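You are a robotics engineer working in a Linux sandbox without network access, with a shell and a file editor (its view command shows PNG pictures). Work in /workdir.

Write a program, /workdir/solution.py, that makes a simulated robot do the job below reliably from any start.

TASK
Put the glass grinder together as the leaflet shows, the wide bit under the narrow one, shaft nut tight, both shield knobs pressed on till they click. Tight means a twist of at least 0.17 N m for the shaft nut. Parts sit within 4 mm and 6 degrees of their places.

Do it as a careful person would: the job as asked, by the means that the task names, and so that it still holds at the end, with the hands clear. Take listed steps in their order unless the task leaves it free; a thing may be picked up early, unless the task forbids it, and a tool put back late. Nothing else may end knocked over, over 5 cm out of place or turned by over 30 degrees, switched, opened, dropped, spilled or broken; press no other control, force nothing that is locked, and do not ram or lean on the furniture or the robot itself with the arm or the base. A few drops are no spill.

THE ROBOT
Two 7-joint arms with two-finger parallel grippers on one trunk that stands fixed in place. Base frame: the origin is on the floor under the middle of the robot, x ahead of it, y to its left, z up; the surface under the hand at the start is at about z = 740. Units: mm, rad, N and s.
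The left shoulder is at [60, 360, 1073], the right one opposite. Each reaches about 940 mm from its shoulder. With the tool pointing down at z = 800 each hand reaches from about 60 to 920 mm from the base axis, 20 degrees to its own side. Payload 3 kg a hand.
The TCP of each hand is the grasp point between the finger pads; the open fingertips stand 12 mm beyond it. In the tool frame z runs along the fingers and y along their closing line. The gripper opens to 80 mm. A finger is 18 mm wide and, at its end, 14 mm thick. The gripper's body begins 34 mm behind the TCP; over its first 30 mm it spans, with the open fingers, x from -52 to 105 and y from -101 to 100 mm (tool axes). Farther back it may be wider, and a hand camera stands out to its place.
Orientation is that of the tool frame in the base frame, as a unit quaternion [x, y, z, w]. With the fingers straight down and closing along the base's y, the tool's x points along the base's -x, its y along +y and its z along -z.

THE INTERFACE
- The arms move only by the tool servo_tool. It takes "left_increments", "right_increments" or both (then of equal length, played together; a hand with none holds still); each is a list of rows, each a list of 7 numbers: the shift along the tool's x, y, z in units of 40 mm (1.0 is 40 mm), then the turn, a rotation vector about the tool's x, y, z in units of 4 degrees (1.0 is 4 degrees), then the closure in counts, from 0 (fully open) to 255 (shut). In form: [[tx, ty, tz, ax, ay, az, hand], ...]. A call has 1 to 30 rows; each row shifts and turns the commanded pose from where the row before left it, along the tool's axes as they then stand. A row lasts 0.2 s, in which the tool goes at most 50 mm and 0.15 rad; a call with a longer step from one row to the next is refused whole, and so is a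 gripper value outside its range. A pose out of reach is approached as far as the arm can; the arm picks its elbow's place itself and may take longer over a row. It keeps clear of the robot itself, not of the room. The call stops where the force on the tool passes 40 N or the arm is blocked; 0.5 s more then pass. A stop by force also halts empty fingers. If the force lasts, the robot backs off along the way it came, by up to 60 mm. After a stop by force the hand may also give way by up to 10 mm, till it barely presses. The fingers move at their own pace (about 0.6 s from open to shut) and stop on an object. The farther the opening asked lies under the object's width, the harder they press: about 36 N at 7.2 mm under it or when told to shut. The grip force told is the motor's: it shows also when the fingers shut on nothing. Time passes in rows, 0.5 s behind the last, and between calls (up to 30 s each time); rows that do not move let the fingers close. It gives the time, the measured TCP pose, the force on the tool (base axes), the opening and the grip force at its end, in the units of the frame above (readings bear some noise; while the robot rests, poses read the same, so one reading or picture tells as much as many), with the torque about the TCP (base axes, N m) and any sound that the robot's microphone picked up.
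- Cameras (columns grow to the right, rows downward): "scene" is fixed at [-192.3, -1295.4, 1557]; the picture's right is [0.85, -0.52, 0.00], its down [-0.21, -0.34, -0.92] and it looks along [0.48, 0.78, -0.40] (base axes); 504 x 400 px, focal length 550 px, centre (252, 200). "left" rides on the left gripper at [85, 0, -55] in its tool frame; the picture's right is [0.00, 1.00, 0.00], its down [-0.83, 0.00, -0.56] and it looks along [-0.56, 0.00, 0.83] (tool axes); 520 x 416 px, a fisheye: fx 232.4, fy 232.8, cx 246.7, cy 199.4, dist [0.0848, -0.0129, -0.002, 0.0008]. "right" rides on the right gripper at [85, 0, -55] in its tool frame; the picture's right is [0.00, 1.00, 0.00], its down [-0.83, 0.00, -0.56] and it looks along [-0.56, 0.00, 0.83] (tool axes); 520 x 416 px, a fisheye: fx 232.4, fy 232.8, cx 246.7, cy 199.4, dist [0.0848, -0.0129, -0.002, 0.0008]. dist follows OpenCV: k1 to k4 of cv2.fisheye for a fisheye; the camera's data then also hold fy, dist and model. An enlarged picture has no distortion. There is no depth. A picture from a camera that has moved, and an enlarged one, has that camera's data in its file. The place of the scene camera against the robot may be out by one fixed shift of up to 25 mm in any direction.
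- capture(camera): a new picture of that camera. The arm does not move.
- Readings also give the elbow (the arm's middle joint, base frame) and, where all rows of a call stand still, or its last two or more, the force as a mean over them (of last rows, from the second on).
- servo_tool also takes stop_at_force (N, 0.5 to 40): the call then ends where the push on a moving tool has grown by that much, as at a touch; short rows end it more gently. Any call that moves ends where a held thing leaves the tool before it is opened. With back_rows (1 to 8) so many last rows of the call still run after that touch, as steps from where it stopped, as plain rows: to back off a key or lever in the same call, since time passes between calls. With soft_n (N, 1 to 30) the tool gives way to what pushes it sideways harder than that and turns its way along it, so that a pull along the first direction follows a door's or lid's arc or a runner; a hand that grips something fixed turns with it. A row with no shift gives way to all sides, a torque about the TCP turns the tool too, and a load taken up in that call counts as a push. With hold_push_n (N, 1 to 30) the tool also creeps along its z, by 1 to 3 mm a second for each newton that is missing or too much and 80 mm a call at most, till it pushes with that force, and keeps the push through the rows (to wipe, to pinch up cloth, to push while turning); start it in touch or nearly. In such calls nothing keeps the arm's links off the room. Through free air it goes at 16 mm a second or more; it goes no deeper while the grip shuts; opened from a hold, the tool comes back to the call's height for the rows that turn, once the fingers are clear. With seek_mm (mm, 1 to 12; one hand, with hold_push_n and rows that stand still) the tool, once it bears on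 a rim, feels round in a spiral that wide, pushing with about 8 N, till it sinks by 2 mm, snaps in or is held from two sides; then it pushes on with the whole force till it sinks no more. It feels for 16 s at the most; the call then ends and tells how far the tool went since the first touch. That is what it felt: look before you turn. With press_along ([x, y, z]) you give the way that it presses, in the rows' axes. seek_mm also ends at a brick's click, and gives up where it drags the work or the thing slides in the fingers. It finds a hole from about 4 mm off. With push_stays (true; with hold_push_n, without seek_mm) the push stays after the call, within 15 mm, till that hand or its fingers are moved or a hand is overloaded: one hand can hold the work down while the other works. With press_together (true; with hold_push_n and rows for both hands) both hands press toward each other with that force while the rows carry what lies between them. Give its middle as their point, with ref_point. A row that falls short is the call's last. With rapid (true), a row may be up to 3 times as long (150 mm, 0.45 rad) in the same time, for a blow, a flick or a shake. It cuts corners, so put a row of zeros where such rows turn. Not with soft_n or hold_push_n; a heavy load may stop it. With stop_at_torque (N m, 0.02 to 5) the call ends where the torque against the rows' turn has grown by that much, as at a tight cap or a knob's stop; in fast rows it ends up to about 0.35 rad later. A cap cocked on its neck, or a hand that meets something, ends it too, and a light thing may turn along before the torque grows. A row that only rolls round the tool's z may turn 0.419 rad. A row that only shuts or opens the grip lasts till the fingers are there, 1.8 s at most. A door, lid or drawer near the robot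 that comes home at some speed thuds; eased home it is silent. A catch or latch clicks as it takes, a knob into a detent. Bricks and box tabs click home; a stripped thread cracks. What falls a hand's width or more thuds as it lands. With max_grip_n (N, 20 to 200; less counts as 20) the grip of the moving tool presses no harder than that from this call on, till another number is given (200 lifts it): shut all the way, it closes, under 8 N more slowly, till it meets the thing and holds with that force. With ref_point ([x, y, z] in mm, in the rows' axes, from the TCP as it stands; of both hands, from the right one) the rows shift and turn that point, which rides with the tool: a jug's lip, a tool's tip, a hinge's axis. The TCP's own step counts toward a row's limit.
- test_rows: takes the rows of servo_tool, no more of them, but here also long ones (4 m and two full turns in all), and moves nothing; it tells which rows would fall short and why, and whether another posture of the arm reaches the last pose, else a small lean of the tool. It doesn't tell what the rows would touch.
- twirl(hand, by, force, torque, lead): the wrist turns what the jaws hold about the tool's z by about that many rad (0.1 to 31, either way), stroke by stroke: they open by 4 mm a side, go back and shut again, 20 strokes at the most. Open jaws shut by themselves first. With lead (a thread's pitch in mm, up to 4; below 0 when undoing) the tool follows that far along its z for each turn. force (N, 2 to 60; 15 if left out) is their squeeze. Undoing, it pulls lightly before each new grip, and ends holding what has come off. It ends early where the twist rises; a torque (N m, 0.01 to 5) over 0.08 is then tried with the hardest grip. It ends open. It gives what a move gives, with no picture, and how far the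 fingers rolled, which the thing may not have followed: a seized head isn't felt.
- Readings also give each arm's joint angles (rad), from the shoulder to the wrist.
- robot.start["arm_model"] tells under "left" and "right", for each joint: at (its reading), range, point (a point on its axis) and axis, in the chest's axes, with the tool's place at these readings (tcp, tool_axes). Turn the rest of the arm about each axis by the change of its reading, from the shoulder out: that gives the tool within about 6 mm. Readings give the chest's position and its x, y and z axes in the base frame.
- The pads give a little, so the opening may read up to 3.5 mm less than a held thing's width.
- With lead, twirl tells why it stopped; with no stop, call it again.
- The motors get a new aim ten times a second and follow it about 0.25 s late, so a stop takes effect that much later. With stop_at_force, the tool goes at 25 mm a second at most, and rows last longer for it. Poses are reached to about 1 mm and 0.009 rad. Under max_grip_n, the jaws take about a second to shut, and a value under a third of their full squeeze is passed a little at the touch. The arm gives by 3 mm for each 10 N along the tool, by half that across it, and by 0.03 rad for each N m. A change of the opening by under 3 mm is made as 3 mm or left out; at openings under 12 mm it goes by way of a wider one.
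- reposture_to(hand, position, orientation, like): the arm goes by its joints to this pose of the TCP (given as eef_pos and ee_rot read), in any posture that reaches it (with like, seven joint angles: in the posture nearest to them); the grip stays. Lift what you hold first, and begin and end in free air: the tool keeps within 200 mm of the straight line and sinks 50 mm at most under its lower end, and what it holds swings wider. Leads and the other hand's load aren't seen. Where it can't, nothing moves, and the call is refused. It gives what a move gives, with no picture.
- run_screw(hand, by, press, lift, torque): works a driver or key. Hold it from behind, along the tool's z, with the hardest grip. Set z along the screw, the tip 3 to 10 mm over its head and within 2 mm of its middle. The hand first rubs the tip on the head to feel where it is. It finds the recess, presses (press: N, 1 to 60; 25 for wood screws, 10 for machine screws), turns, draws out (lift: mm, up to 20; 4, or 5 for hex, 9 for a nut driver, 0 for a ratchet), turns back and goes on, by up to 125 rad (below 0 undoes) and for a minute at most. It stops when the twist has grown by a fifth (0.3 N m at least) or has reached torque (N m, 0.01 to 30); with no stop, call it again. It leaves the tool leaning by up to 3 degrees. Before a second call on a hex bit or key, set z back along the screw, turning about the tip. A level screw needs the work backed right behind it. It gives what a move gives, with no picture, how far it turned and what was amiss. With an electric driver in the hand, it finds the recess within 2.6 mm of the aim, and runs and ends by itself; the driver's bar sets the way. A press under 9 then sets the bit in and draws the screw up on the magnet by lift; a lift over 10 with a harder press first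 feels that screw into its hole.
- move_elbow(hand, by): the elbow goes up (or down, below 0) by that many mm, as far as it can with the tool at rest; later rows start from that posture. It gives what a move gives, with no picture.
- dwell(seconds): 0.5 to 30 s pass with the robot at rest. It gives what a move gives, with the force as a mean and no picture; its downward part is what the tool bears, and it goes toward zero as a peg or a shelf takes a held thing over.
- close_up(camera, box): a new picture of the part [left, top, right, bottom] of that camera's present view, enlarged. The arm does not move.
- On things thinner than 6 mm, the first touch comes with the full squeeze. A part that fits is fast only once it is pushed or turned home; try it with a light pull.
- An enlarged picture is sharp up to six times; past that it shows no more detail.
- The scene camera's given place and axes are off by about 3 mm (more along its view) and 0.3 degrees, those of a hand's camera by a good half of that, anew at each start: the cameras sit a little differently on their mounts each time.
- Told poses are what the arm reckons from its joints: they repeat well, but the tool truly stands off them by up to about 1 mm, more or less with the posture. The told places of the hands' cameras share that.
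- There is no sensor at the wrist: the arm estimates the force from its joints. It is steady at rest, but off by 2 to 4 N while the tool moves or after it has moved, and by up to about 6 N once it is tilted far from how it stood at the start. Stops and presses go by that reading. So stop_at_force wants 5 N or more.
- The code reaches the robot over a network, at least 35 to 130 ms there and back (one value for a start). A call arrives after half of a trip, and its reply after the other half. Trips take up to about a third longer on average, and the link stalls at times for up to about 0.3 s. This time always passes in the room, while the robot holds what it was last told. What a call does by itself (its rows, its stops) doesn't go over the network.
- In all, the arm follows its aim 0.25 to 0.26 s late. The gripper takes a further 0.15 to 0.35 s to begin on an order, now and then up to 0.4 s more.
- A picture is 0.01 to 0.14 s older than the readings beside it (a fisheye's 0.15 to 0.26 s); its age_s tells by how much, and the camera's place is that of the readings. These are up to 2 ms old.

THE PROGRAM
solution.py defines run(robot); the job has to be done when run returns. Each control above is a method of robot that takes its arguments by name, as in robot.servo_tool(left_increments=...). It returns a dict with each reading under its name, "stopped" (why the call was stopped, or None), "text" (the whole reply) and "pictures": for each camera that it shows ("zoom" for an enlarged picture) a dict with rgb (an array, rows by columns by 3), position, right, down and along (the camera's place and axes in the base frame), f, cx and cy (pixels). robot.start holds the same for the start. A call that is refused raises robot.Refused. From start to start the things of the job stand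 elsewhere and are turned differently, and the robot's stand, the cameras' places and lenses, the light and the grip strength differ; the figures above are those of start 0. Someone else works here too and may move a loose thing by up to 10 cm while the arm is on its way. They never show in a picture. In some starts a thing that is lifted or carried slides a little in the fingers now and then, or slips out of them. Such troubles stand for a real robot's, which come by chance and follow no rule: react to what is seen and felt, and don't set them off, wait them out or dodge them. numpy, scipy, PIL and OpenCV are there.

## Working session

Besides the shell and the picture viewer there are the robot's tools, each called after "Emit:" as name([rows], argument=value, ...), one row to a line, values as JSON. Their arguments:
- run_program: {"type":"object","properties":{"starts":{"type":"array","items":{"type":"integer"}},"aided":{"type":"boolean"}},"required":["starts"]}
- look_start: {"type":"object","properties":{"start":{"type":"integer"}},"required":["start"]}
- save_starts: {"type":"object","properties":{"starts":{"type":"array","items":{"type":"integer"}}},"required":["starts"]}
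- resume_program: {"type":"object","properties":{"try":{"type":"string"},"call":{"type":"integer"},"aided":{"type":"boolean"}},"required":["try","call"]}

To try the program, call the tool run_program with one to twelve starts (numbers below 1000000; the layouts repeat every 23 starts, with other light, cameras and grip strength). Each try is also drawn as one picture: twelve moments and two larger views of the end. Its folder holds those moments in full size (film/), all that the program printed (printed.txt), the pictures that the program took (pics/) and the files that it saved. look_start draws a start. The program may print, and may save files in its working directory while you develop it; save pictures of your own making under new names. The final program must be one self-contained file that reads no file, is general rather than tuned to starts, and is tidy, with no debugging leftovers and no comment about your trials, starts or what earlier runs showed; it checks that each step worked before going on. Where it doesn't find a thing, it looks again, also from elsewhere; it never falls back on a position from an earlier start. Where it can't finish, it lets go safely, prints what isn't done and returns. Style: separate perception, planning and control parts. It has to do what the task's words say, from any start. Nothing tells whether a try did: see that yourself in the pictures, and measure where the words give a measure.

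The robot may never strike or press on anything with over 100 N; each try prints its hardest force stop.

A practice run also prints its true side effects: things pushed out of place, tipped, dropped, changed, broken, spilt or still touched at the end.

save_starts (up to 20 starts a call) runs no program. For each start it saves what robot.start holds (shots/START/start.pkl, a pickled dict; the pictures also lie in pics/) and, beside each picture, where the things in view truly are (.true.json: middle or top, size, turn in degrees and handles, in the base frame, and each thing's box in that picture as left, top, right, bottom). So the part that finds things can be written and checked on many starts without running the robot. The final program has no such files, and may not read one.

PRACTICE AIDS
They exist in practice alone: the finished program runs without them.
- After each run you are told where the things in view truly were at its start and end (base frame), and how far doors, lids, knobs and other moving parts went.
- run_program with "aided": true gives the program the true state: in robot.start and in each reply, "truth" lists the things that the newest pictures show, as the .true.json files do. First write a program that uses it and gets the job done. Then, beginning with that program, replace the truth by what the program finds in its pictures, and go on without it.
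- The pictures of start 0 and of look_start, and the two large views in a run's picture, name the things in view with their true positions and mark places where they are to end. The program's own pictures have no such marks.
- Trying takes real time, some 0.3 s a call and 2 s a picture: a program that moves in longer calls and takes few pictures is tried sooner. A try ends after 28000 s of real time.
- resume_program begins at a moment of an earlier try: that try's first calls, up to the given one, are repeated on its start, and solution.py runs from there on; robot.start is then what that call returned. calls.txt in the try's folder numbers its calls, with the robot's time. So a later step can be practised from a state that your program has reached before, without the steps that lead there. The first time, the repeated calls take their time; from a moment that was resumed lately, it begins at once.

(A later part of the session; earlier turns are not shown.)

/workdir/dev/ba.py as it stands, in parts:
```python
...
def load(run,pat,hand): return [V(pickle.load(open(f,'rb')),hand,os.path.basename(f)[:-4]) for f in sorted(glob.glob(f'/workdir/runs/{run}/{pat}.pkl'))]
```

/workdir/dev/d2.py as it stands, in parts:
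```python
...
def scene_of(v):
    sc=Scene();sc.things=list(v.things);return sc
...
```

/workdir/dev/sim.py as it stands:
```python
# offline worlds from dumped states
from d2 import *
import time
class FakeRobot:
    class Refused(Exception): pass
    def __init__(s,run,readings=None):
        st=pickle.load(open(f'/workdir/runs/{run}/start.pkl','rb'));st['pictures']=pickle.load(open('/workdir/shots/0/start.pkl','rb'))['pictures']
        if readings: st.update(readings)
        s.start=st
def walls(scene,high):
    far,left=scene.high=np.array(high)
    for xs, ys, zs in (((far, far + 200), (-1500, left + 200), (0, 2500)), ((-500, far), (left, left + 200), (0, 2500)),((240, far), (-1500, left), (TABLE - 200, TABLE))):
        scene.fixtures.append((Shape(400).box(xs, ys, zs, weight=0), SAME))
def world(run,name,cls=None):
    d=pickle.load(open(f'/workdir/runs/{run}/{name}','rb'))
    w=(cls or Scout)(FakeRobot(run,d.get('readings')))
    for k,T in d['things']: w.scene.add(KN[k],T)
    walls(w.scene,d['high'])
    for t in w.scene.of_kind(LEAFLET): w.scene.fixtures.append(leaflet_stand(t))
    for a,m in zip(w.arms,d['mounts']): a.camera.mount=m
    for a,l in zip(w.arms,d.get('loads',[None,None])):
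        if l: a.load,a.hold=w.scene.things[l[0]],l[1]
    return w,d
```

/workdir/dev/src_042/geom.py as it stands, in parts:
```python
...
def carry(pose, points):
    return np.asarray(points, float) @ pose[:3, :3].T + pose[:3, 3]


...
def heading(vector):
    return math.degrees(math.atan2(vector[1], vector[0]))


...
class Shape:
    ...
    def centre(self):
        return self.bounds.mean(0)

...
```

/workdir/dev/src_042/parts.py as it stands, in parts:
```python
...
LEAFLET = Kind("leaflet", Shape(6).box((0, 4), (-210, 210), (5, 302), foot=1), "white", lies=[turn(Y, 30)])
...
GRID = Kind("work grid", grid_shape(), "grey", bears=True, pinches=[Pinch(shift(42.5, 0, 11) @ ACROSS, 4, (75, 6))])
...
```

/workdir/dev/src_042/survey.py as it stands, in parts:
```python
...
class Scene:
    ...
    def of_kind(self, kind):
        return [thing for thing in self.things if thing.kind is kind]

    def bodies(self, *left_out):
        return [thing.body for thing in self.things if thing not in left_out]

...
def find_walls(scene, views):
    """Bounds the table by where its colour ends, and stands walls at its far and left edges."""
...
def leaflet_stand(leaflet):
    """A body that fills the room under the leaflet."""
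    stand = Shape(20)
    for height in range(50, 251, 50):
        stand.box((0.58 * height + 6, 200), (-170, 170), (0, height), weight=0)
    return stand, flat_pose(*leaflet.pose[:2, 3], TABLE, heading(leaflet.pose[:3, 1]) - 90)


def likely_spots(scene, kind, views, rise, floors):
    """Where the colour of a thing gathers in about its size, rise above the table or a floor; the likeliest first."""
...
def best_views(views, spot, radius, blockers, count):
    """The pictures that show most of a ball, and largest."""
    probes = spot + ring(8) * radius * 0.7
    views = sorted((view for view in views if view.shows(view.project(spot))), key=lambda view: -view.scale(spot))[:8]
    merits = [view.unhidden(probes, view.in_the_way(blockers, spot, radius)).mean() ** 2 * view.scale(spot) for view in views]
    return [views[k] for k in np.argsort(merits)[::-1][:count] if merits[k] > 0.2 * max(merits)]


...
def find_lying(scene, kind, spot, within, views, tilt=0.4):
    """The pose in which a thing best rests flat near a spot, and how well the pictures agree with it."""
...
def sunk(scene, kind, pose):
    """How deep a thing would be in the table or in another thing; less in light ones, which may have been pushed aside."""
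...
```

```bash
cd /workdir/dev; cat log.py; cat e10.py; cat lg.sh; cat d2.py; ls ../runs/042_start14 | head -80; W=175 ./lg.sh 042_start14 | tail -40
```

```text
import pickle,time,traceback,sys
np.set_printoptions(precision=2,suppress=True,linewidth=200)
TK={'grinder housing':HOUSING,'shaft seal':SEAL,'wide grinding bit':WIDE_BIT,'narrow grinding bit':NARROW_BIT,'wick sponge':SPONGE,'filler block':FILLER,'straight fence':FENCE,'wide splash guard':WIDE_GUARD,'narrow splash guard':NARROW_GUARD,'work grid':GRID,'eye shield':SHIELD,'water tray':TRAY,'shield post':POST}
DEV={'n':0,'calls':0,'t0':time.time(),'log':open('log.txt','w'),'truth':[],'clock':0,'w':None}
def log(*a):
    print('[%d c%d t%.0f]'%(DEV['n'],DEV['calls'],DEV['clock']),*a,file=DEV['log']);DEV['log'].flush()
def truth_err(kind,pose):
    c=carry(pose,kind.shape.centre)
    ts=[t for t in DEV['truth'] if TK.get(t['name']) is kind]
    if not ts: return ''
    t=min(ts,key=lambda t:length(c-t['centre']))
    return 'err %s tr(yaw %s tilt %s)'%((c-t['centre']).round(1),t.get('yaw'),t.get('tilt'))
def desc(kind,pose):
    return '%s %s yaw %.1f tilt %.1f %s'%(kind.name,carry(pose,kind.shape.centre).round(1),heading(pose[:3,0]),angle_between(pose[:3,2],Z),truth_err(kind,pose))
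_call=Link.call
def call(self,name,**k):
    DEV['calls']+=1
    if time.time()-DEV['t0']>DEV.get('cap',5000) or DEV.get('mish',0)>DEV.get('most',16): raise RuntimeError('dev cap')
    r=_call(self,name,**k)
    DEV['clock']=self.readings.get('clock',0)
    if r.get('truth') and name=='close_up': DEV['truth']=r['truth'] if isinstance(r['truth'],list) else r['truth']['things']
    if name not in ('close_up','dwell') and (name!='reposture_to' or r.get('stopped')):
        opts={a:b for a,b in k.items() if 'increments' not in a}
        h=k.get('hand') or ('left' if 'left_increments' in k else 'right')
        extra=[l for l in r['text'].split('\n') if not l.startswith(('left_','right_','chest','clock','left joints','right joints','stops so far'))]
        if set(opts)-{'stop_at_force'} or r.get('stopped') or extra:
            log('  ',name,h,opts,self.readings[h+'_eef_pos'],'F',self.readings[h+'_ft_force'],'w',self.readings[h+'_grip_width'],self.readings[h+'_finger_force'],'|'.join(extra)[:420])
    return r
Link.call=call
_pic=Arm.picture
def picture(self,box):
    v=_pic(self,box);v.n=DEV['n']
    p=self.link.readings['pictures']['zoom']
    w=DEV['w']
    pickle.dump(dict(pic={k:(cv2.imencode('.png',x)[1] if k=='rgb' else x) for k,x in p.items()},pos=self.reading('eef_pos'),opening=self.opening,hand=self.name,mount=self.camera.mount,gain=self.camera.gain,truth=DEV['truth'],
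        things=[(t.kind.name,t.pose) for t in w.scene.things],hold=[(a.name,a.load.kind.name,a.hold) for a in w.arms if a.load],call=DEV['calls']),open('v%03d.pkl'%DEV['n'],'wb'))
    DEV['n']+=1
    return v
Arm.picture=picture
def wrap(cls,name,after):
    f=getattr(cls,name) if not isinstance(cls,dict) else cls[name]
    def g(*a,**k):
        t=time.process_time();r=f(*a,**k);after(r,time.process_time()-t,*a);return r
    if isinstance(cls,dict): cls[name]=g
    else: setattr(cls,name,g)
_init=Scout.__init__
def init(self,robot):
    _init(self,robot);DEV['w']=self
    pickle.dump(dict({k:v for k,v in robot.start.items() if k!='pictures'},cams={h:{k:v for k,v in robot.start['pictures'][h].items() if k!='rgb'} for h in ('left','right')}),open('start.pkl','wb'))
Scout.__init__=init
def dump_scene(w,name):
    pickle.dump(dict(things=[(t.kind.name,t.pose) for t in w.scene.things],high=w.scene.high,mounts=[a.camera.mount for a in w.arms],gains=[a.camera.gain for a in w.arms]),open(name,'wb'))
wrap(Scout,'examine',lambda r,dt,*a:log('examine',desc(r[0].kind,r[0].pose),'score %.2f'%r[1],'%.1fs'%dt))
wrap(Scout,'find',lambda r,dt,s,k,*a:r or log('NOT FOUND',k.name))
import resource
wrap(Scout,'survey',lambda r,dt,w:(dump_scene(w,'scene.pkl'),log('survey done cpu %.0f real %.0f'%(dt,time.time()-DEV['t0']))))
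wrap(Arm,'calibrate',lambda r,dt,a:log('calib',a.camera.mount[:3,3]-NOMINAL_MOUNT[:3,3]))
wrap(Scout,'measure_housing',lambda r,dt,w,m:log('housing',desc(HOUSING,m[0].pose)))
wrap(Scout,'measure_loads',lambda r,dt,w,m:[log('load',desc(t.kind,t.pose)) for t in m[1:]])

def dump_state(w,name,**k):
    pickle.dump(dict(things=[(t.kind.name,t.pose) for t in w.scene.things],high=w.scene.high,mounts=[a.camera.mount for a in w.arms],
      readings={a:b for a,b in w.link.readings.items() if a not in ('pictures','truth')},loads=[(w.scene.things.index(a.load),a.hold) if a.load else None for a in w.arms],**k),open(name,'wb'))
def _fp(r,dt,arm,target,space):
    if r is None:
        n='nopath%d.pkl'%DEV['calls'];dump_state(DEV['w'],n,arm=arm.name,target=target);log('NO PATH',n,arm.name,target[:3,3],'%.1fs'%dt)
    elif dt>3: log('slow path %.1f'%dt)
wrap(globals(),'find_path',_fp)
_mi=Mishap.__init__
def mi(self,*a): Exception.__init__(self,*a);log('MISHAP',*a)
Mishap.__init__=mi

def dump_job(w,name):
    dump_state(w,name,gains=[a.camera.gain for a in w.arms],closures=[a.closure for a in w.arms],secured=[w.steps.index(s) for s in w.secured],
       placed=[(w.steps.index(s),w.scene.things.index(t)) for s,t in w.placed.items()],calls=DEV['calls'],n=DEV['n'])
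def resumed(robot,folder,name):
    d=pickle.load(open(folder+'/'+name,'rb'))
    st=pickle.load(open(folder+'/start.pkl','rb'));st.update(d['readings'])
    st.update({k:v for k,v in robot.start.items() if k!='pictures'})
    class R:
        start=st
        def __getattr__(s,n): return getattr(robot,n)
    st['pictures']={h:dict(p,rgb=np.zeros((416,520,3))) for h,p in st['cams'].items()}
    w=Job(R());KN={k.name:k for k in globals().values() if isinstance(k,Kind)}
    for k,T in d['things']: w.scene.add(KN[k],frame(Rotation.from_matrix(T[:3,:3]).as_matrix(),T[:3,3]))
    w.secured={w.steps[s] for s in d.get('secured',[s for s,t in d['placed']])}
    w.scene.high=d['high'];stand_walls(w.scene)
    for t in w.scene.of_kind(LEAFLET): w.scene.fixtures.append(leaflet_stand(t))
    for a,m,g,c in zip(w.arms,d['mounts'],d['gains'],d['closures']): a.camera.mount,a.camera.gain,a.closure=m,g,c
    for s,t in d['placed']: w.placed[w.steps[s]]=w.scene.things[t]
    for s,t in w.placed.items():
        if 'secured' not in d: t.pose=w.housing.pose@s.seat
    DEV['calls']=d['calls'];DEV['n']=d['n'];w.at=name[5:7]
    return w
def rel(w,pose):
    T=inverse(w.housing.pose)@pose
    return 'inH %s'%(T[:3,3].round(1),)
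def tl(tool): 
    l,y=lean_and_yaw(tool);return '%s yaw %.0f lean %.0f'%(tool[:3,3].round(),y,np.degrees(length(l)))
def before(cls,name,fn):
    f=getattr(cls,name)
    def g(*a,**k): fn(*a);return f(*a,**k)
    setattr(cls,name,g)
def _do(w,step):
    if w.is_done(step): return
    n='state%02d_%d.pkl'%(w.steps.index(step),DEV['calls']);dump_job(w,n);log('=====',step.name,n,'cpu %.0f real %.0f'%(time.process_time(),time.time()-DEV['t0']))
before(Job,'do',_do)
before(Job,'clear_the_way',lambda w:(dump_job(w,'stateCC_%d.pkl'%DEV['calls']),log('===== clear')))
wrap(globals(),'plan_room',lambda r,dt,arms,th,*a:log('room for',th.kind.name,r and (r[0][0].kind.name,r[1],[t.kind.name for t in r[2]]),'%.1fs'%dt))
wrap(globals(),'plan_route',lambda r,dt,arms,th,*a:(r is None or sys._getframe(3).f_code.co_name!='first_stranded') and log('route',th.kind.name,th.centre.round(),r and ('%.1f'%r.cost,r.pick.arm.name,tl(r.pick.tool),'rest '+tl(r.rest.tool) if r.rest else 'handover' if r.take else 'drag '+tl(r.drag.tool) if r.drag else 'direct '+tl(r.place.tool)),'%.1fs'%dt))
wrap(globals(),'plan_regrip',lambda r,dt,*a:log('regrip',r and (r.arm.name,tl(r.tool)),'%.1fs'%dt))
wrap(globals(),'find_seated',lambda r,dt,step,seat,views,*a:log('   SEATED',np.round(DEV['w'].offset(step,r[0]),1),'s %.2f'%r[1],true_offset(DEV['w'],step),[v.n for v in views]))
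def true_offset(w,step):
    hs=[t for t in DEV['truth'] if t['name']=='grinder housing'];ts=[t for t in DEV['truth'] if TK.get(t['name']) is step.kind]
    if not hs or not ts: return ''
    H=flat_pose(*hs[0]['centre'],heading(w.housing.pose[:3,0]))@shift(*-HOUSING.shape.centre);c=carry(H@step.seat,step.kind.shape.centre)
    t=min(ts,key=lambda t:length(c-t['centre']));return 'TRUE off %s tilt %s'%((t['centre']-c).round(),t['tilt'])
def dv(a,b,c): return (deviation(a,b,c)*[1,1,1,57.3,57.3,57.3]).round(1)
wrap(globals(),'refit',lambda r,dt,k,p,views,*a:log('   refit',desc(k,r[0]),'d',dv(r[0],p,k.shape.centre),'s %.2f'%r[1],[v.n for v in views]) if sys._getframe(2).f_code.co_name not in ('find_held','find_seated','measure_loads','find_near') else None)
wrap(globals(),'find_held',lambda r,dt,k,hold,tool,sq,views,*a:log('   held',k.name,'d(tool)',dv(inverse(tool)@r,hold,k.shape.centre),truth_err(k,r),[v.n for v in views],'%.1fs'%dt))
wrap(globals(),'refit_group',lambda r,dt,sc,m,views,start,*a:log('   group',m[0].kind.name,'d',dv(m[0].pose,start,m[0].kind.shape.centre),truth_err(m[0].kind,m[0].pose),'s %.2f'%r,[v.n for v in views],'%.1fs'%dt))
before(Job,'recover',lambda w:DEV.update(mish=DEV.get('mish',0)+1))
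wrap(Handler,'lower',lambda r,dt,*a:log('   lowered, left %.1f'%r))
before(Arm,'check_grip',lambda a:log('   grip',a.opening,a.reading('finger_force')))
wrap(globals(),'find_near',lambda r,dt,k,p,views,*a:log('   near',desc(k,r[0]),'d',dv(r[0],p,k.shape.centre),'s %.2f'%r[1],[v.n for v in views]))
RESUME=None
STEPS=None
DROPS=[11]
RANDOM_DROPS=0
RNG=np.random.default_rng(int(time.time()*1000)%100000)
_follow=Arm.follow
def follow(self,legs):
    if self.load and DEV.get('drop') and sys._getframe(1).f_code.co_name=='travel':
        DEV['drop']=False;poses=sum(legs,[]);d=RNG.uniform(30,170)
        k=next((k for k,p in enumerate(poses) if length((p-self.pose)[:2,3])>d),len(poses)-1)
        _follow(self,[poses[:k+1]]);log('INJECTED DROP',self.load.kind.name,self.load.centre)
        w=self.opening;self.set_opening(min(80,w+14));self.link.call('dwell',seconds=1.0);self.set_opening(0);self.check_grip()
    _follow(self,legs)
Arm.follow=follow
def run(robot):
    try:
        w=resumed(robot,*RESUME) if RESUME else Job(robot)
        if not RESUME: w.persist('survey',w.survey)
        if STEPS is None and (not RESUME or w.at=='CC'): w.persist('clear',w.clear_the_way)
        drops=DROPS+list(RNG.choice([k for k in range(18) if k not in DROPS+[10]],RANDOM_DROPS,replace=False));log('drops',drops)
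        for k,step in enumerate(w.steps):
            if STEPS is not None and k not in STEPS: continue
            DEV['drop']=k in drops and not w.is_done(step);DEV['mish']=0;DEV['most']=7
            try: ok=w.do(step)
            except Exception:
                log(traceback.format_exc()[-900:]);ok=False
                if time.time()-DEV['t0']>DEV.get('cap',5000): break
            DEV['mish']=0
            if not ok:
                log('FAILED',step.name);print('FAILED',k,step.name);dump_job(w,'failed%02d_%d.pkl'%(k,DEV['calls']));w.lost.clear();w.slid=[]
                if w.held(): w.persist('leave',w.leave);w.lost.clear()
        DEV['t0']+=200
        w.persist('leave',w.leave)
        log('not done:',[s.name for s in w.steps if not w.is_done(s)]);dump_job(w,'end.pkl')
    except Exception: log(traceback.format_exc());print('EXC',traceback.format_exc()[-300:])
    log('END cpu %.0f real %.0f mem %d'%(time.process_time(),time.time()-DEV['t0'],resource.getrusage(0).ru_maxrss/1000))
#!/bin/sh
# lg.sh run from-pattern [to-pattern]
sed -n "/${2:-survey done}/,${3:+/$3/}${3:-\$}p" /workdir/runs/$1/log.txt 2>/dev/null >/tmp/lg.txt || true
if [ -n "$3" ]; then sed -n "/$2/,/$3/p" /workdir/runs/$1/log.txt > /tmp/lg.txt; fi
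grep -v '   grip' /tmp/lg.txt | sed 's/stops so far: [0-9]*, the hardest at [0-9]* N|*//' | grep -Ev "servo_tool (left|right) \{('stop_at_force': [0-9.]*)?\} .* w [0-9.]* [0-9.]* *$" | sed "s/'press_along': \[[^]]*\]//; s/servo_tool//; s/tr(yaw [^)]*)//; s/; the commanded pose.*//; s/the force on the tool changed by as much as was asked/force/; s/stopped in row \([0-9]*\) ([a-z]* hand)/stop \1/; s/the [a-z]* tool went since the first touch/went/; s/it sank and bears again, or is held from two sides/sank/; s/{'stop_at_force': \([0-9.]*\)}/f\1/; s/'hold_push_n'/push/; s/ 0\.[01]s$//; s/   */ /g; s/\[ /[/g" | cut -c1-${W:-250}
from data import *
from scout import *
import parts
KN={k.name:k for k in vars(parts).values() if isinstance(k,Kind)}
_c={}
def cam(run,h):
    if (run,h) not in _c:
        st=pickle.load(open('/workdir/shots/0/start.pkl','rb'));_c[run,h]=Camera(st['pictures'][h])
    return _c[run,h]
def load(run,n,shared=True):
    d=pickle.load(open(f'/workdir/runs/{run}/v{n:03d}.pkl','rb'));p=dict(d['pic']);p['rgb']=cv2.imdecode(p['rgb'],1)
    c=cam(run,d['hand']);c.mount=d['mount'].copy();c.gain=d['gain']
    v=View(p,d['pos'],d['opening'],c);v.n=n;v.d=d;v.side=d['hand']
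    v.things=[Thing(KN[k],T) for k,T in d['things']];v.truth=d['truth']
    v.held=[(KN[k],T) for h,k,T in d['hold'] if h==d['hand']]
    return v
def scene_of(v):
    sc=Scene();sc.things=list(v.things);return sc
def show(run,ns,cols=3,size=520,marks=True):
    ims=[]
    for n in ns:
        v=load(run,n)
        held=[k for k,T in v.held]
        b=[t.body for t in v.things]+[(k.shape,v.tool@T) for k,T in v.held]
        im=overlay(v,[],1)
        if marks:
            im=cv2.resize((255*(v.rgb[:,:,::-1]/255.)**.75).astype(np.uint8),None,fx=1,fy=1)
            for i,(shape,pose) in enumerate(b):
                if carry(inverse(v.pose),carry(pose,shape.centre))[2]<20: continue
                P,o,w,c,sh=v.outline(shape,pose,[v.hand]+b[:i]+b[i+1:],500)
                for (a,bb) in (v.project(P)+0.5): cv2.circle(im,(int(a),int(bb)),0,(0,255,0),-1)
            im=np.ascontiguousarray(im[::-1,::-1])
        cv2.putText(im,str(n),(4,18),0,0.6,(255,255,255),2);ims.append(im)
    montage(ims,cols,size)
if __name__=='__main__':
    show(sys.argv[1],[int(a) for a in sys.argv[4:]],int(sys.argv[2]),abs(int(sys.argv[3])),int(sys.argv[3])>0)
calls.txt
film
film.png
log.txt
pics
printed.txt
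solution.py
start.pkl
v000.pkl
v001.pkl
v002.pkl
v003.pkl
v004.pkl
v005.pkl
v006.pkl
v007.pkl
v008.pkl
v009.pkl
v010.pkl
v011.pkl
v012.pkl
v013.pkl
v014.pkl
v015.pkl
v016.pkl
v017.pkl
v018.pkl
v019.pkl
v020.pkl
v021.pkl
v022.pkl
v023.pkl
v024.pkl
v025.pkl
v026.pkl
v027.pkl
v028.pkl
v029.pkl
v030.pkl
v031.pkl
v032.pkl
v033.pkl
v034.pkl
v035.pkl
v036.pkl
v037.pkl
v038.pkl
v039.pkl
v040.pkl
v041.pkl
v042.pkl
```

```bash
cd /workdir/dev; cut -c1-200 ../runs/042_start14/log.txt; cat ../runs/042_start14/printed.txt; python3 - <<'E'
import json,glob
for f in glob.glob('/workdir/shots/14/pics/*scene*.true.json'):
    d=json.load(open(f))
    for t in (d if isinstance(d,list) else d['things']): print(t['name'],t.get('centre'),t.get('yaw'))
E
```

```text
[3 c10 t8] calib [-0.25  0.73  0.12]
[6 c20 t16] calib [-2.3   0.23  0.34]
[27 c88 t112]    group housing d [ 0.  0. -0.  0. -0.  0.] err [-0.4  0.1 -0.7] tr(yaw 91.0 tilt 0) s 0.58 [24, 25, 26] 0.0s
[27 c88 t112] housing housing [624.6 191.1 814.3] yaw 90.3 tilt 0.1 err [-0.4  0.1 -0.7] tr(yaw 91.0 tilt 0)
[30 c100 t133]    group board d [-0.1 -0.1  0.   0.1  0.   0.1]  s 0.76 [27, 28, 29] 0.1s
[30 c100 t133]    near shield post [ 688.2 -120.1  817.2] yaw -0.8 tilt 0.4 err [-0.8 -0.1 -0.8] tr(yaw -90.0 tilt 0) d [-0.3  0.2 -0.5  0.2  0.2 -0.6] s 0.66 [27, 28, 29]
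[30 c100 t133]    near shield post [ 688.7 -175.5  817. ] yaw -0.8 tilt 0.3 err [-0.3 -0.5 -1. ] tr(yaw -90.0 tilt 0) d [ 0.3 -0.2 -0.5 -0.3 -0.4 -0.6] s 0.69 [27, 28, 29]
[30 c100 t133] load shield post [ 688.2 -120.1  817.2] yaw -0.8 tilt 0.4 err [-0.8 -0.1 -0.8] tr(yaw -90.0 tilt 0)
[30 c100 t133] load shield post [ 688.7 -175.5  817. ] yaw -0.8 tilt 0.3 err [-0.3 -0.5 -1. ] tr(yaw -90.0 tilt 0)
[33 c112 t156]    group rack d [-0.2 -0.4 -0.   0.   0.  -0.3]  s 0.61 [30, 31, 32] 0.0s
[33 c112 t156]    near wide guard [ 821.1 -186.7  794.4] yaw -4.8 tilt 2.1 err [ 0.1 -0.7  0.4] tr(yaw -5.0 tilt 2) d [ 0.2  1.3  0.2 -2.2  0.1  0.1] s 0.82 [30, 31, 32]
[33 c112 t156]    near narrow guard [ 824.5 -141.3  794.7] yaw -5.0 tilt 1.9 err [-0.5 -0.3  0.7] tr(yaw -5.0 tilt 2) d [-0.3  1.8  0.3 -2.  -0.   0. ] s 0.80 [30, 31, 32]
[33 c112 t156]    near narrow guard [828.7 -96.6 794.5] yaw -4.9 tilt 2.2 err [-0.3  0.4  0.5] tr(yaw -5.0 tilt 2) d [ 0.   1.7  0.1 -2.3 -0.2  0.1] s 0.75 [30, 31, 32]
[33 c112 t156] load wide guard [ 821.1 -186.7  794.4] yaw -4.8 tilt 2.1 err [ 0.1 -0.7  0.4] tr(yaw -5.0 tilt 2)
[33 c112 t156] load narrow guard [ 824.5 -141.3  794.7] yaw -5.0 tilt 1.9 err [-0.5 -0.3  0.7] tr(yaw -5.0 tilt 2)
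[33 c112 t156] load narrow guard [828.7 -96.6 794.5] yaw -4.9 tilt 2.2 err [-0.3  0.4  0.5] tr(yaw -5.0 tilt 2)
[35 c120 t172] examine water tray [564.8 461.1 754.5] yaw -84.2 tilt 0.3 err [-0.2  0.1 -0.5] tr(yaw -84.0 tilt 0) score 0.72 1.8s
[37 c126 t182] examine work grid [725.7 422.3 748.5] yaw 5.1 tilt 0.1 err [-0.3  0.3  0.5] tr(yaw 5.0 tilt 0) score 0.78 0.3s
[39 c133 t194] examine work grid [605.2 636.3 746.6] yaw 70.9 tilt 0.4 err [-216.8   56.3   -1.4] tr(yaw -74.0 tilt 0) score 0.09 3.5s
[41 c139 t204] examine work grid [517.6 660.9 745.6] yaw 73.1 tilt 0.9 err [-304.4   80.9   -2.4] tr(yaw -74.0 tilt 0) score 0.04 2.7s
[43 c146 t217] Traceback (most recent call last):
  File "solution.py", line 3261, in run
    if not RESUME: w.persist('survey',w.survey)
                   ~~~~~~~~~^^^^^^^^^^^^^^^^^^^
  File "solution.py", line 3071, in persist
    if work():
       ~~~~^^
  File "solution.py", line 3159, in g
    t=time.process_time();r=f(*a,**k);after(r,time.process_time()-t,*a);return r
                            ~^^^^^^^^
  File "solution.py", line 2564, in survey
    scene.things += filter(None, [self.find(kind, views, board[:1] if kind.shape.radius < 60 else ())])
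                                  ~~~~~~~~~^^^^^^^^^^^^^^^^^^^^^^^^^^^^^^^^^^^^^^^^^^^^^^^^^^^^^^^^^^
  File "solution.py", line 3159, in g
    t=time.process_time();r=f(*a,**k);after(r,time.process_time()-t,*a);return r
                            ~^^^^^^^^
  File "solution.py", line 2462, in find
    thing, score = self.examine(kind, carry(pose, kind.shape.centre), 10)
                   ~~~~~~~~~~~~^^^^^^^^^^^^^^^^^^^^^^^^^^^^^^^^^^^^^^^^^^
  File "solution.py", line 3159, in g
    t=time.process_time();r=f(*a,**k);after(r,time.process_time()-t,*a);return r
                            ~^^^^^^^^
  File "solution.py", line 2449, in examine
    pose, score = find_resting(self.scene, kind, centre, within, views)
                  ~~~~~~~~~~~~^^^^^^^^^^^^^^^^^^^^^^^^^^^^^^^^^^^^^^^^^
  File "solution.py", line 1269, in find_resting
    found = [flat, plausible(scene, kind, find_fallen(scene, kind, spot, within + 0.25 * kind.shape.radius, views)[0], views)]
                                          ~~~~~~~~~~~^^^^^^^^^^^^^^^^^^^^^^^^^^^^^^^^^^^^^^^^^^^^^^^^^^^^^^^^^^^^^
  File "solution.py", line 1213, in find_fallen
    poses, offsets = zip(*((pose, own[own[:, 2] < 150]) for pose, own in resting_poses(scene, kind, spot, within, step)
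    ^^^^^^^^^^^^^^
ValueError: not enough values to unpack (expected 2, got 0)

[43 c146 t217] END cpu 18 real 135 mem 233
EXC ^^^^^^^^^^^^^^^^^^^^^^^^^^^^^^^^^^^^^^^^^^^^^^^^^^^^
  File "solution.py", line 1213, in find_fallen
    poses, offsets = zip(*((pose, own[own[:, 2] < 150]) for pose, own in resting_poses(scene, kind, spot, within, step)
    ^^^^^^^^^^^^^^
ValueError: not enough values to unpack (expected 2, got 0)

grinder housing [625.0, 191.0, 815.0] 91.0
water tray [565.0, 461.0, 755.0] -84.0
work grid [726.0, 422.0, 748.0] 5.0
work grid [822.0, 580.0, 748.0] -74.0
shaft seal [427.0, -55.0, 744.0] -139.0
wide grinding bit [841.0, -249.0, 752.0] -167.0
narrow grinding bit [509.0, -144.0, 750.0] 135.0
wick sponge [485.0, 10.0, 761.0] 99.0
filler block [770.0, 210.0, 752.0] 20.0
straight fence [745.0, 2.0, 746.0] -95.0
wide splash guard [821.0, -186.0, 794.0] -5.0
narrow splash guard [829.0, -97.0, 794.0] -5.0
shield post [689.0, -120.0, 818.0] -90.0
narrow splash guard [825.0, -141.0, 794.0] -5.0
shield post [689.0, -175.0, 818.0] -90.0
eye shield [564.0, 659.0, 750.0] -16.0
```

```bash
cd /workdir/dev; python3 d2.py 042_start14 4 -330 8 9 10 11 12 13 14 15 36 37 38 39 40 41 42
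```

```text
(no output)
```

View /tmp/m.png

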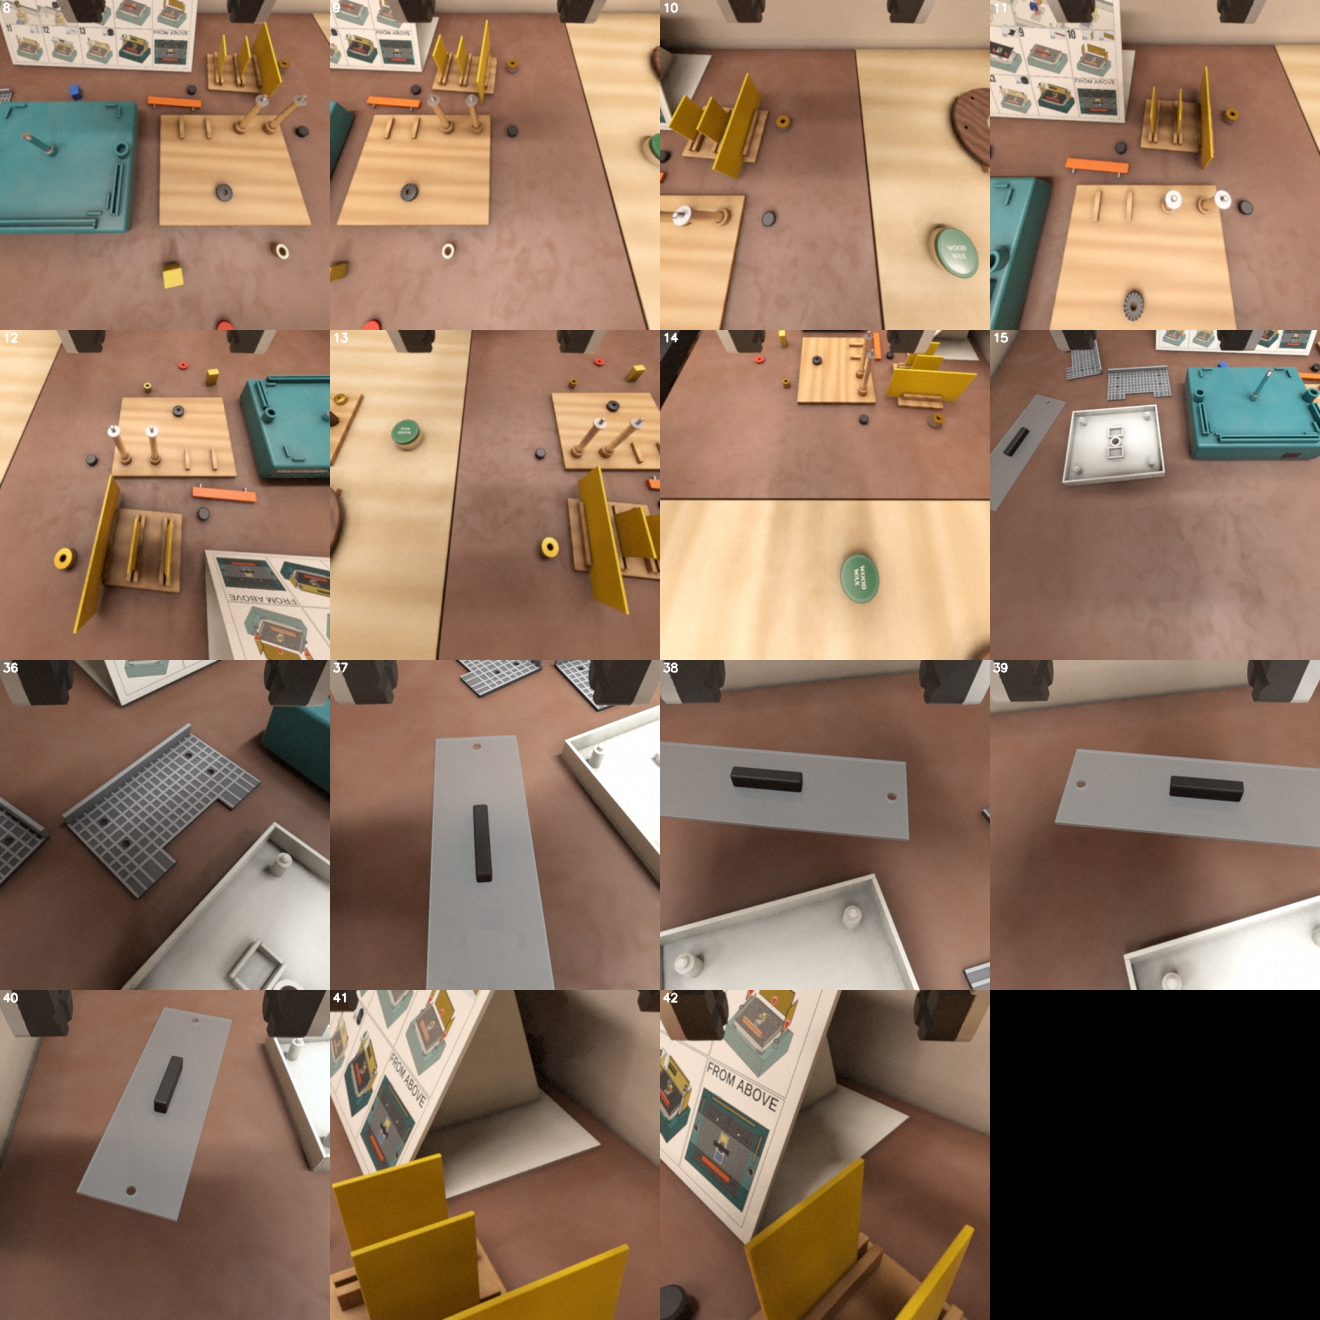

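```bash
cd /workdir/dev; cat t32.py | head -50; cat > t40.py <<'E'
from d2 import *
run='042_start14'
views=[load(run,n) for n in range(6,24)]
v=load(run,37);sc=scene_of(v)
find_walls(sc,views);print(sc.high)
sc.fixtures.append(leaflet_stand(sc.of_kind(LEAFLET)[0]))
print([(t.kind.name,t.centre.round()) for t in sc.things])
kind=GRID
rise = min(np.ptp(kind.shape.bounds, axis=0)) * (0.2 if kind.bears else 0.5)
spots=likely_spots(sc,kind,views,rise,());print(spots)
for spot in spots[:6]:
    close = best_views(views, spot, kind.shape.radius, sc.bodies(), 3)
    found=find_lying(sc, kind, spot, 6 + 0.4 * kind.shape.radius, close, 2.0)
    print(spot,[v.n for v in close],carry(found[0],kind.shape.centre).round(),heading(found[0][:3,0]),found[1],sunk(sc,kind,found[0]))
E
python3 t40.py; python3 d2.py 042_start14 3 -440 15 16 17 18 19 20 21 22 23
```

```text
# t32.py RUN kind x y within views... : offline search for a fallen thing
from d2 import *
import time
from sim import walls
def scene_for(run,v):
    sc=scene_of(v);walls(sc,pickle.load(open(f'/workdir/runs/{run}/scene.pkl','rb'))['high']);return sc
def desc(kind,pose,v):
    c=carry(pose,kind.shape.centre);ts=[t for t in v.truth if KINDS.get(t['name']) is kind]
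    t=min(ts,key=lambda t:length(c-t['centre'])) if ts else None
    return '%s yaw %.0f tilt %.0f'%(c.round(1),heading(pose[:3,0]),angle_between(pose[:3,2],Z))+(' err %s true tilt %s'%((c-t['centre']).round(1),t['tilt']) if t else '')
if __name__=='__main__':
    run,kind=sys.argv[1],KN[sys.argv[2].replace('_',' ')];x,y,within=map(float,sys.argv[3:6])
    vs=[load(run,int(n)) for n in sys.argv[6:]];sc=scene_for(run,vs[-1])
    t=time.time();p,s=find_fallen(sc,kind,np.array([x,y,750]),within,vs);print('fallen',desc(kind,p,vs[-1]),'%.2f %.1fs'%(s,time.time()-t))
    t=time.time();p,s=find_alike(sc,kind,p,vs);print('alike',desc(kind,p,vs[-1]),'%.2f %.1fs'%(s,time.time()-t))
    montage([overlay(v,[(kind.shape,p)]) for v in vs],3,430)
[1048.  800.]
[('leaflet', array([914., 167., 873.])), ('housing', array([625., 191., 814.])), ('board', array([628., -85., 756.])), ('shield post', array([ 688., -120.,  817.])), ('shield post', array([ 689., -176.,  817.])), ('rack', array([ 825., -143.,  754.])), ('wide guard', array([ 821., -187.,  794.])), ('narrow guard', array([ 824., -141.,  795.])), ('narrow guard', array([829., -97., 794.])), ('water tray', array([565., 461., 755.])), ('work grid', array([726., 422., 748.]))]
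[[ 833.88  579.08  743.4 ]
 [ 619.69  647.23  743.4 ]
 [ 512.6   676.43  743.4 ]
 [ 970.18  -34.27  743.4 ]
 [ 648.9  -521.06  743.4 ]]
[833.88 579.08 743.4 ] [20, 23, 19] [823. 580. 746.] -74.75430493824408 0.5821899360576618 7.389804182312673
[619.69 647.23 743.4 ] [19, 18, 23] [605. 637. 747.] 74.41788892621977 0.2732506884140238 2.9509954187196854
[512.6  676.43 743.4 ] [18, 23, 15] [517. 663. 745.] 73.54317023541398 0.2545349145888399 3.882401343147194
[970.18 -34.27 743.4 ] [10, 14, 11] [951.   0. 750.] -90.68330574797372 0.18040836439511826 3.064294086547534
[ 648.9  -521.06  743.4 ] [14, 13, 6] [ 664. -481.  750.] 179.60987193806002 0.06444163703952747 5.074610192239561
```

View /tmp/m.png

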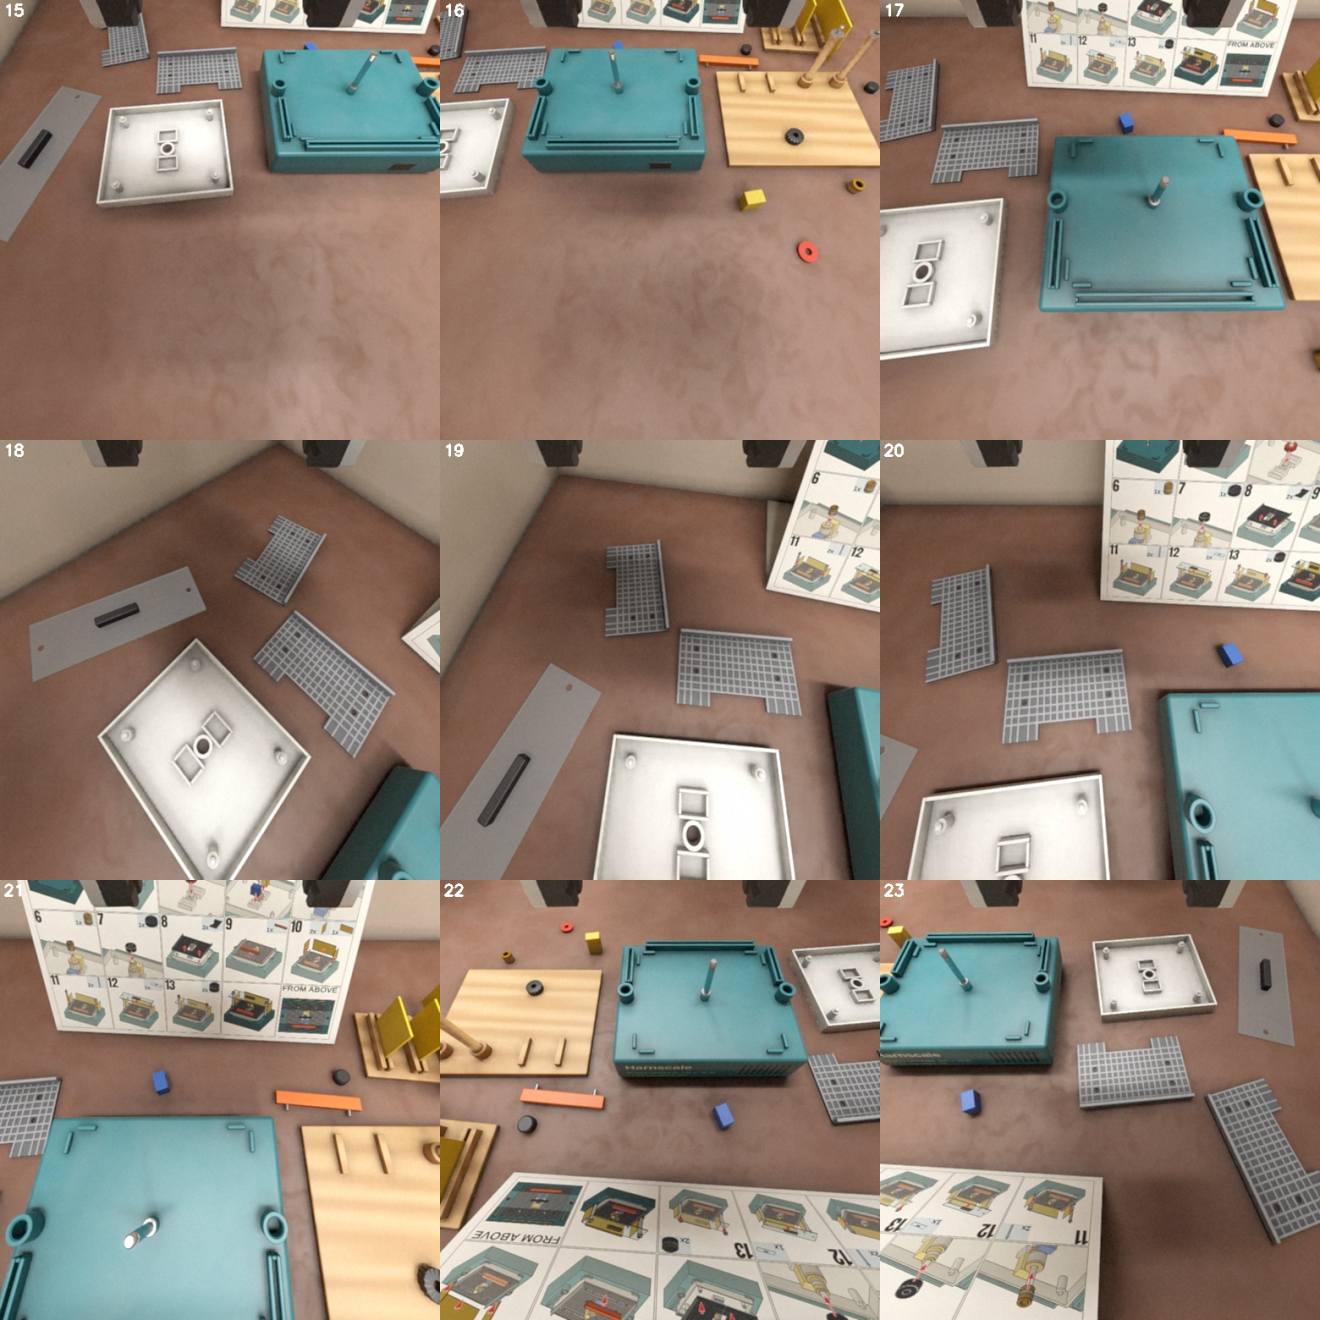

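```bash
cd /workdir/dev; cat np.py; W=220 ./lg.sh 042_start18 '===== straight fence' | head -40; python3 np.py 042_start18 nopath787.pkl 3
```

```text
from sim import *
import space as SP
run,name=sys.argv[1:3]
w,d=world(run,name)
arm=w.arms[d['arm']!='left'];target=d['target'];other=w.other(arm)
bodies=w.obstacles()+arm_bodies(other,other.pose,other.joints,other.opening);space=Space(bodies)
def tl(tool):
    l,y=lean_and_yaw(tool);return '%s yaw %.0f lean %.0f'%(tool[:3,3].round(),y,np.degrees(length(l)))
print(tl(arm.pose),arm.joints,'->',tl(target),arm.kinematics.solve([target]),arm.opening)
shapes=[(hand_shape(round(arm.opening)),SAME)]+([(arm.load.kind.shape,arm.hold)] if arm.load else [])
room=lambda poses:min([space.room(s,p@o,40) for s,o in shapes for p in poses] or [99])
start=arm.pose;lowest=min(start[2,3],target[2,3])
middle=np.array([520.0,250.0*arm.side,1050.0])
for detour,rise in itertools.product([[]]+[[tool_pose(middle,yaw*arm.side)] for yaw in (-60,-130,10)][:int(sys.argv[3]) if sys.argv[3:] else 0],(0,25,55,90,130,180,240,310)):
    up,down=climb(arm,start,lowest+rise),climb(arm,target,lowest+rise)[::-1]
    stops,up,down=[up[-1],*detour,down[0]],up[1:],down[1:]
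    for lw in itertools.product((False,True),repeat=len(stops)-1):
        way=sum([sweep(a,b,l) for a,b,l in zip(stops,stops[1:],lw)],[])
        post,spare=arm.kinematics.track(arm.joints,up[1::2]+way+down[::-2][::-1])
        print(len(detour),rise,lw,'way %.1f ends %.1f spare %.2f link %.0f'%(room(stops[:1]+way),room(up[1:]+down[:-1]),spare,min([space.link_room(arm,j) for j in post[1::2]] or [99])))
[ 462.   66. 1009.] yaw 142 lean 52 [-1.1   0.49  1.36  2.54 -1.52 -0.28 -2.11] -> [ 390.  530. 1100.] yaw -0 lean 0 (array([[-0.48, -0.57,  0.  ,  2.55,  0.  ,  1.16, -0.48]]), array([0.49])) 25.4
0 0 (False,) way 40.0 ends 99.0 spare -1.00 link 60
0 0 (True,) way 40.0 ends 99.0 spare -1.00 link 60
0 25 (False,) way 39.7 ends 39.7 spare -1.00 link 60
0 25 (True,) way 39.7 ends 39.7 spare -1.00 link 60
0 55 (False,) way 23.6 ends 23.6 spare -1.00 link 60
0 55 (True,) way 23.6 ends 23.6 spare -1.00 link 60
0 90 (False,) way 30.0 ends 23.1 spare -1.00 link 60
0 90 (True,) way 30.0 ends 23.1 spare -1.00 link 60
0 130 (False,) way 40.0 ends 23.4 spare -1.00 link 60
0 130 (True,) way 40.0 ends 23.4 spare -1.00 link 60
0 180 (False,) way 40.0 ends 22.4 spare -1.00 link 60
0 180 (True,) way 40.0 ends 22.4 spare -1.00 link 60
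0 240 (False,) way 40.0 ends 22.4 spare -1.00 link 60
0 240 (True,) way 40.0 ends 22.4 spare -1.00 link 60
0 310 (False,) way 40.0 ends 22.7 spare -1.00 link 60
0 310 (True,) way 40.0 ends 22.7 spare -1.00 link 60
1 0 (False, False) way 28.8 ends 99.0 spare -1.00 link 60
1 0 (False, True) way 28.8 ends 99.0 spare -1.00 link 60
1 0 (True, False) way 40.0 ends 99.0 spare -1.00 link 60
1 0 (True, True) way 40.0 ends 99.0 spare -1.00 link 60
1 25 (False, False) way 39.7 ends 39.7 spare -1.00 link 60
1 25 (False, True) way 39.7 ends 39.7 spare -1.00 link 60
1 25 (True, False) way 39.7 ends 39.7 spare -1.00 link 60
1 25 (True, True) way 39.7 ends 39.7 spare -1.00 link 60
1 55 (False, False) way 23.6 ends 23.6 spare -1.00 link 60
1 55 (False, True) way 23.6 ends 23.6 spare -1.00 link 60
1 55 (True, False) way 23.6 ends 23.6 spare -1.00 link 60
1 55 (True, True) way 23.6 ends 23.6 spare -1.00 link 60
1 90 (False, False) way 30.0 ends 23.1 spare -1.00 link 60
1 90 (False, True) way 30.0 ends 23.1 spare -1.00 link 60
1 90 (True, False) way 30.0 ends 23.1 spare -1.00 link 60
1 90 (True, True) way 30.0 ends 23.1 spare -1.00 link 60
1 130 (False, False) way 40.0 ends 23.4 spare -1.00 link 60
1 130 (False, True) way 40.0 ends 23.4 spare -1.00 link 60
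1 130 (True, False) way 40.0 ends 23.4 spare -1.00 link 60
1 130 (True, True) way 40.0 ends 23.4 spare -1.00 link 60
1 180 (False, False) way 40.0 ends 22.4 spare -1.00 link 60
1 180 (False, True) way 40.0 ends 22.4 spare -1.00 link 60
1 180 (True, False) way 40.0 ends 22.4 spare -1.00 link 60
1 180 (True, True) way 40.0 ends 22.4 spare -1.00 link 60
1 240 (False, False) way 40.0 ends 22.4 spare -1.00 link 60
1 240 (False, True) way 40.0 ends 22.4 spare -1.00 link 60
1 240 (True, False) way 40.0 ends 22.4 spare -1.00 link 60
1 240 (True, True) way 40.0 ends 22.4 spare -1.00 link 60
1 310 (False, False) way 40.0 ends 22.7 spare -1.00 link 60
1 310 (False, True) way 40.0 ends 22.7 spare -1.00 link 60
1 310 (True, False) way 40.0 ends 22.7 spare -1.00 link 60
1 310 (True, True) way 40.0 ends 22.7 spare -1.00 link 60
1 0 (False, False) way 34.1 ends 99.0 spare -1.00 link 60
1 0 (False, True) way 34.1 ends 99.0 spare -1.00 link 60
1 0 (True, False) way 40.0 ends 99.0 spare -1.00 link 60
1 0 (True, True) way 40.0 ends 99.0 spare -1.00 link 60
1 25 (False, False) way 39.7 ends 39.7 spare -1.00 link 60
1 25 (False, True) way 39.7 ends 39.7 spare -1.00 link 60
1 25 (True, False) way 39.7 ends 39.7 spare -1.00 link 60
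1 25 (True, True) way 39.7 ends 39.7 spare -1.00 link 60
1 55 (False, False) way 23.6 ends 23.6 spare -1.00 link 60
1 55 (False, True) way 23.6 ends 23.6 spare -1.00 link 60
1 55 (True, False) way 23.6 ends 23.6 spare -1.00 link 60
1 55 (True, True) way 23.6 ends 23.6 spare -1.00 link 60
1 90 (False, False) way 30.0 ends 23.1 spare -1.00 link 60
1 90 (False, True) way 30.0 ends 23.1 spare -1.00 link 60
1 90 (True, False) way 30.0 ends 23.1 spare -1.00 link 60
1 90 (True, True) way 30.0 ends 23.1 spare -1.00 link 60
1 130 (False, False) way 40.0 ends 23.4 spare -1.00 link 60
1 130 (False, True) way 40.0 ends 23.4 spare -1.00 link 60
1 130 (True, False) way 40.0 ends 23.4 spare -1.00 link 60
1 130 (True, True) way 40.0 ends 23.4 spare -1.00 link 60
1 180 (False, False) way 40.0 ends 22.4 spare -1.00 link 60
1 180 (False, True) way 40.0 ends 22.4 spare -1.00 link 60
1 180 (True, False) way 40.0 ends 22.4 spare -1.00 link 60
1 180 (True, True) way 40.0 ends 22.4 spare -1.00 link 60
1 240 (False, False) way 40.0 ends 22.4 spare -1.00 link 60
1 240 (False, True) way 40.0 ends 22.4 spare -1.00 link 60
1 240 (True, False) way 40.0 ends 22.4 spare -1.00 link 60
1 240 (True, True) way 40.0 ends 22.4 spare -1.00 link 60
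1 310 (False, False) way 40.0 ends 22.7 spare -1.00 link 60
1 310 (False, True) way 40.0 ends 22.7 spare -1.00 link 60
1 310 (True, False) way 40.0 ends 22.7 spare -1.00 link 60
1 310 (True, True) way 40.0 ends 22.7 spare -1.00 link 60
1 0 (False, False) way 40.0 ends 99.0 spare -1.00 link 60
1 0 (False, True) way 40.0 ends 99.0 spare -1.00 link 60
1 0 (True, False) way 26.4 ends 99.0 spare -1.00 link 60
1 0 (True, True) way 26.4 ends 99.0 spare -1.00 link 60
1 25 (False, False) way 39.7 ends 39.7 spare -1.00 link 60
1 25 (False, True) way 39.7 ends 39.7 spare -1.00 link 60
1 25 (True, False) way 38.8 ends 39.7 spare -1.00 link 60
1 25 (True, True) way 38.8 ends 39.7 spare -1.00 link 60
1 55 (False, False) way 23.6 ends 23.6 spare -1.00 link 60
1 55 (False, True) way 23.6 ends 23.6 spare -1.00 link 60
1 55 (True, False) way 23.6 ends 23.6 spare -1.00 link 60
1 55 (True, True) way 23.6 ends 23.6 spare -1.00 link 60
1 90 (False, False) way 30.0 ends 23.1 spare -1.00 link 60
1 90 (False, True) way 30.0 ends 23.1 spare -1.00 link 60
1 90 (True, False) way 30.0 ends 23.1 spare -1.00 link 60
1 90 (True, True) way 30.0 ends 23.1 spare -1.00 link 60
1 130 (False, False) way 40.0 ends 23.4 spare -1.00 link 60
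1 130 (False, True) way 40.0 ends 23.4 spare -1.00 link 60
1 130 (True, False) way 40.0 ends 23.4 spare -1.00 link 60
1 130 (True, True) way 40.0 ends 23.4 spare -1.00 link 60
1 180 (False, False) way 40.0 ends 22.4 spare -1.00 link 60
1 180 (False, True) way 40.0 ends 22.4 spare -1.00 link 60
1 180 (True, False) way 40.0 ends 22.4 spare -1.00 link 60
1 180 (True, True) way 40.0 ends 22.4 spare -1.00 link 60
1 240 (False, False) way 40.0 ends 22.4 spare -1.00 link 60
1 240 (False, True) way 40.0 ends 22.4 spare -1.00 link 60
1 240 (True, False) way 40.0 ends 22.4 spare -1.00 link 60
1 240 (True, True) way 40.0 ends 22.4 spare -1.00 link 60
1 310 (False, False) way 40.0 ends 22.7 spare -1.00 link 60
1 310 (False, True) way 40.0 ends 22.7 spare -1.00 link 60
1 310 (True, False) way 40.0 ends 22.7 spare -1.00 link 60
1 310 (True, True) way 40.0 ends 22.7 spare -1.00 link 60
```

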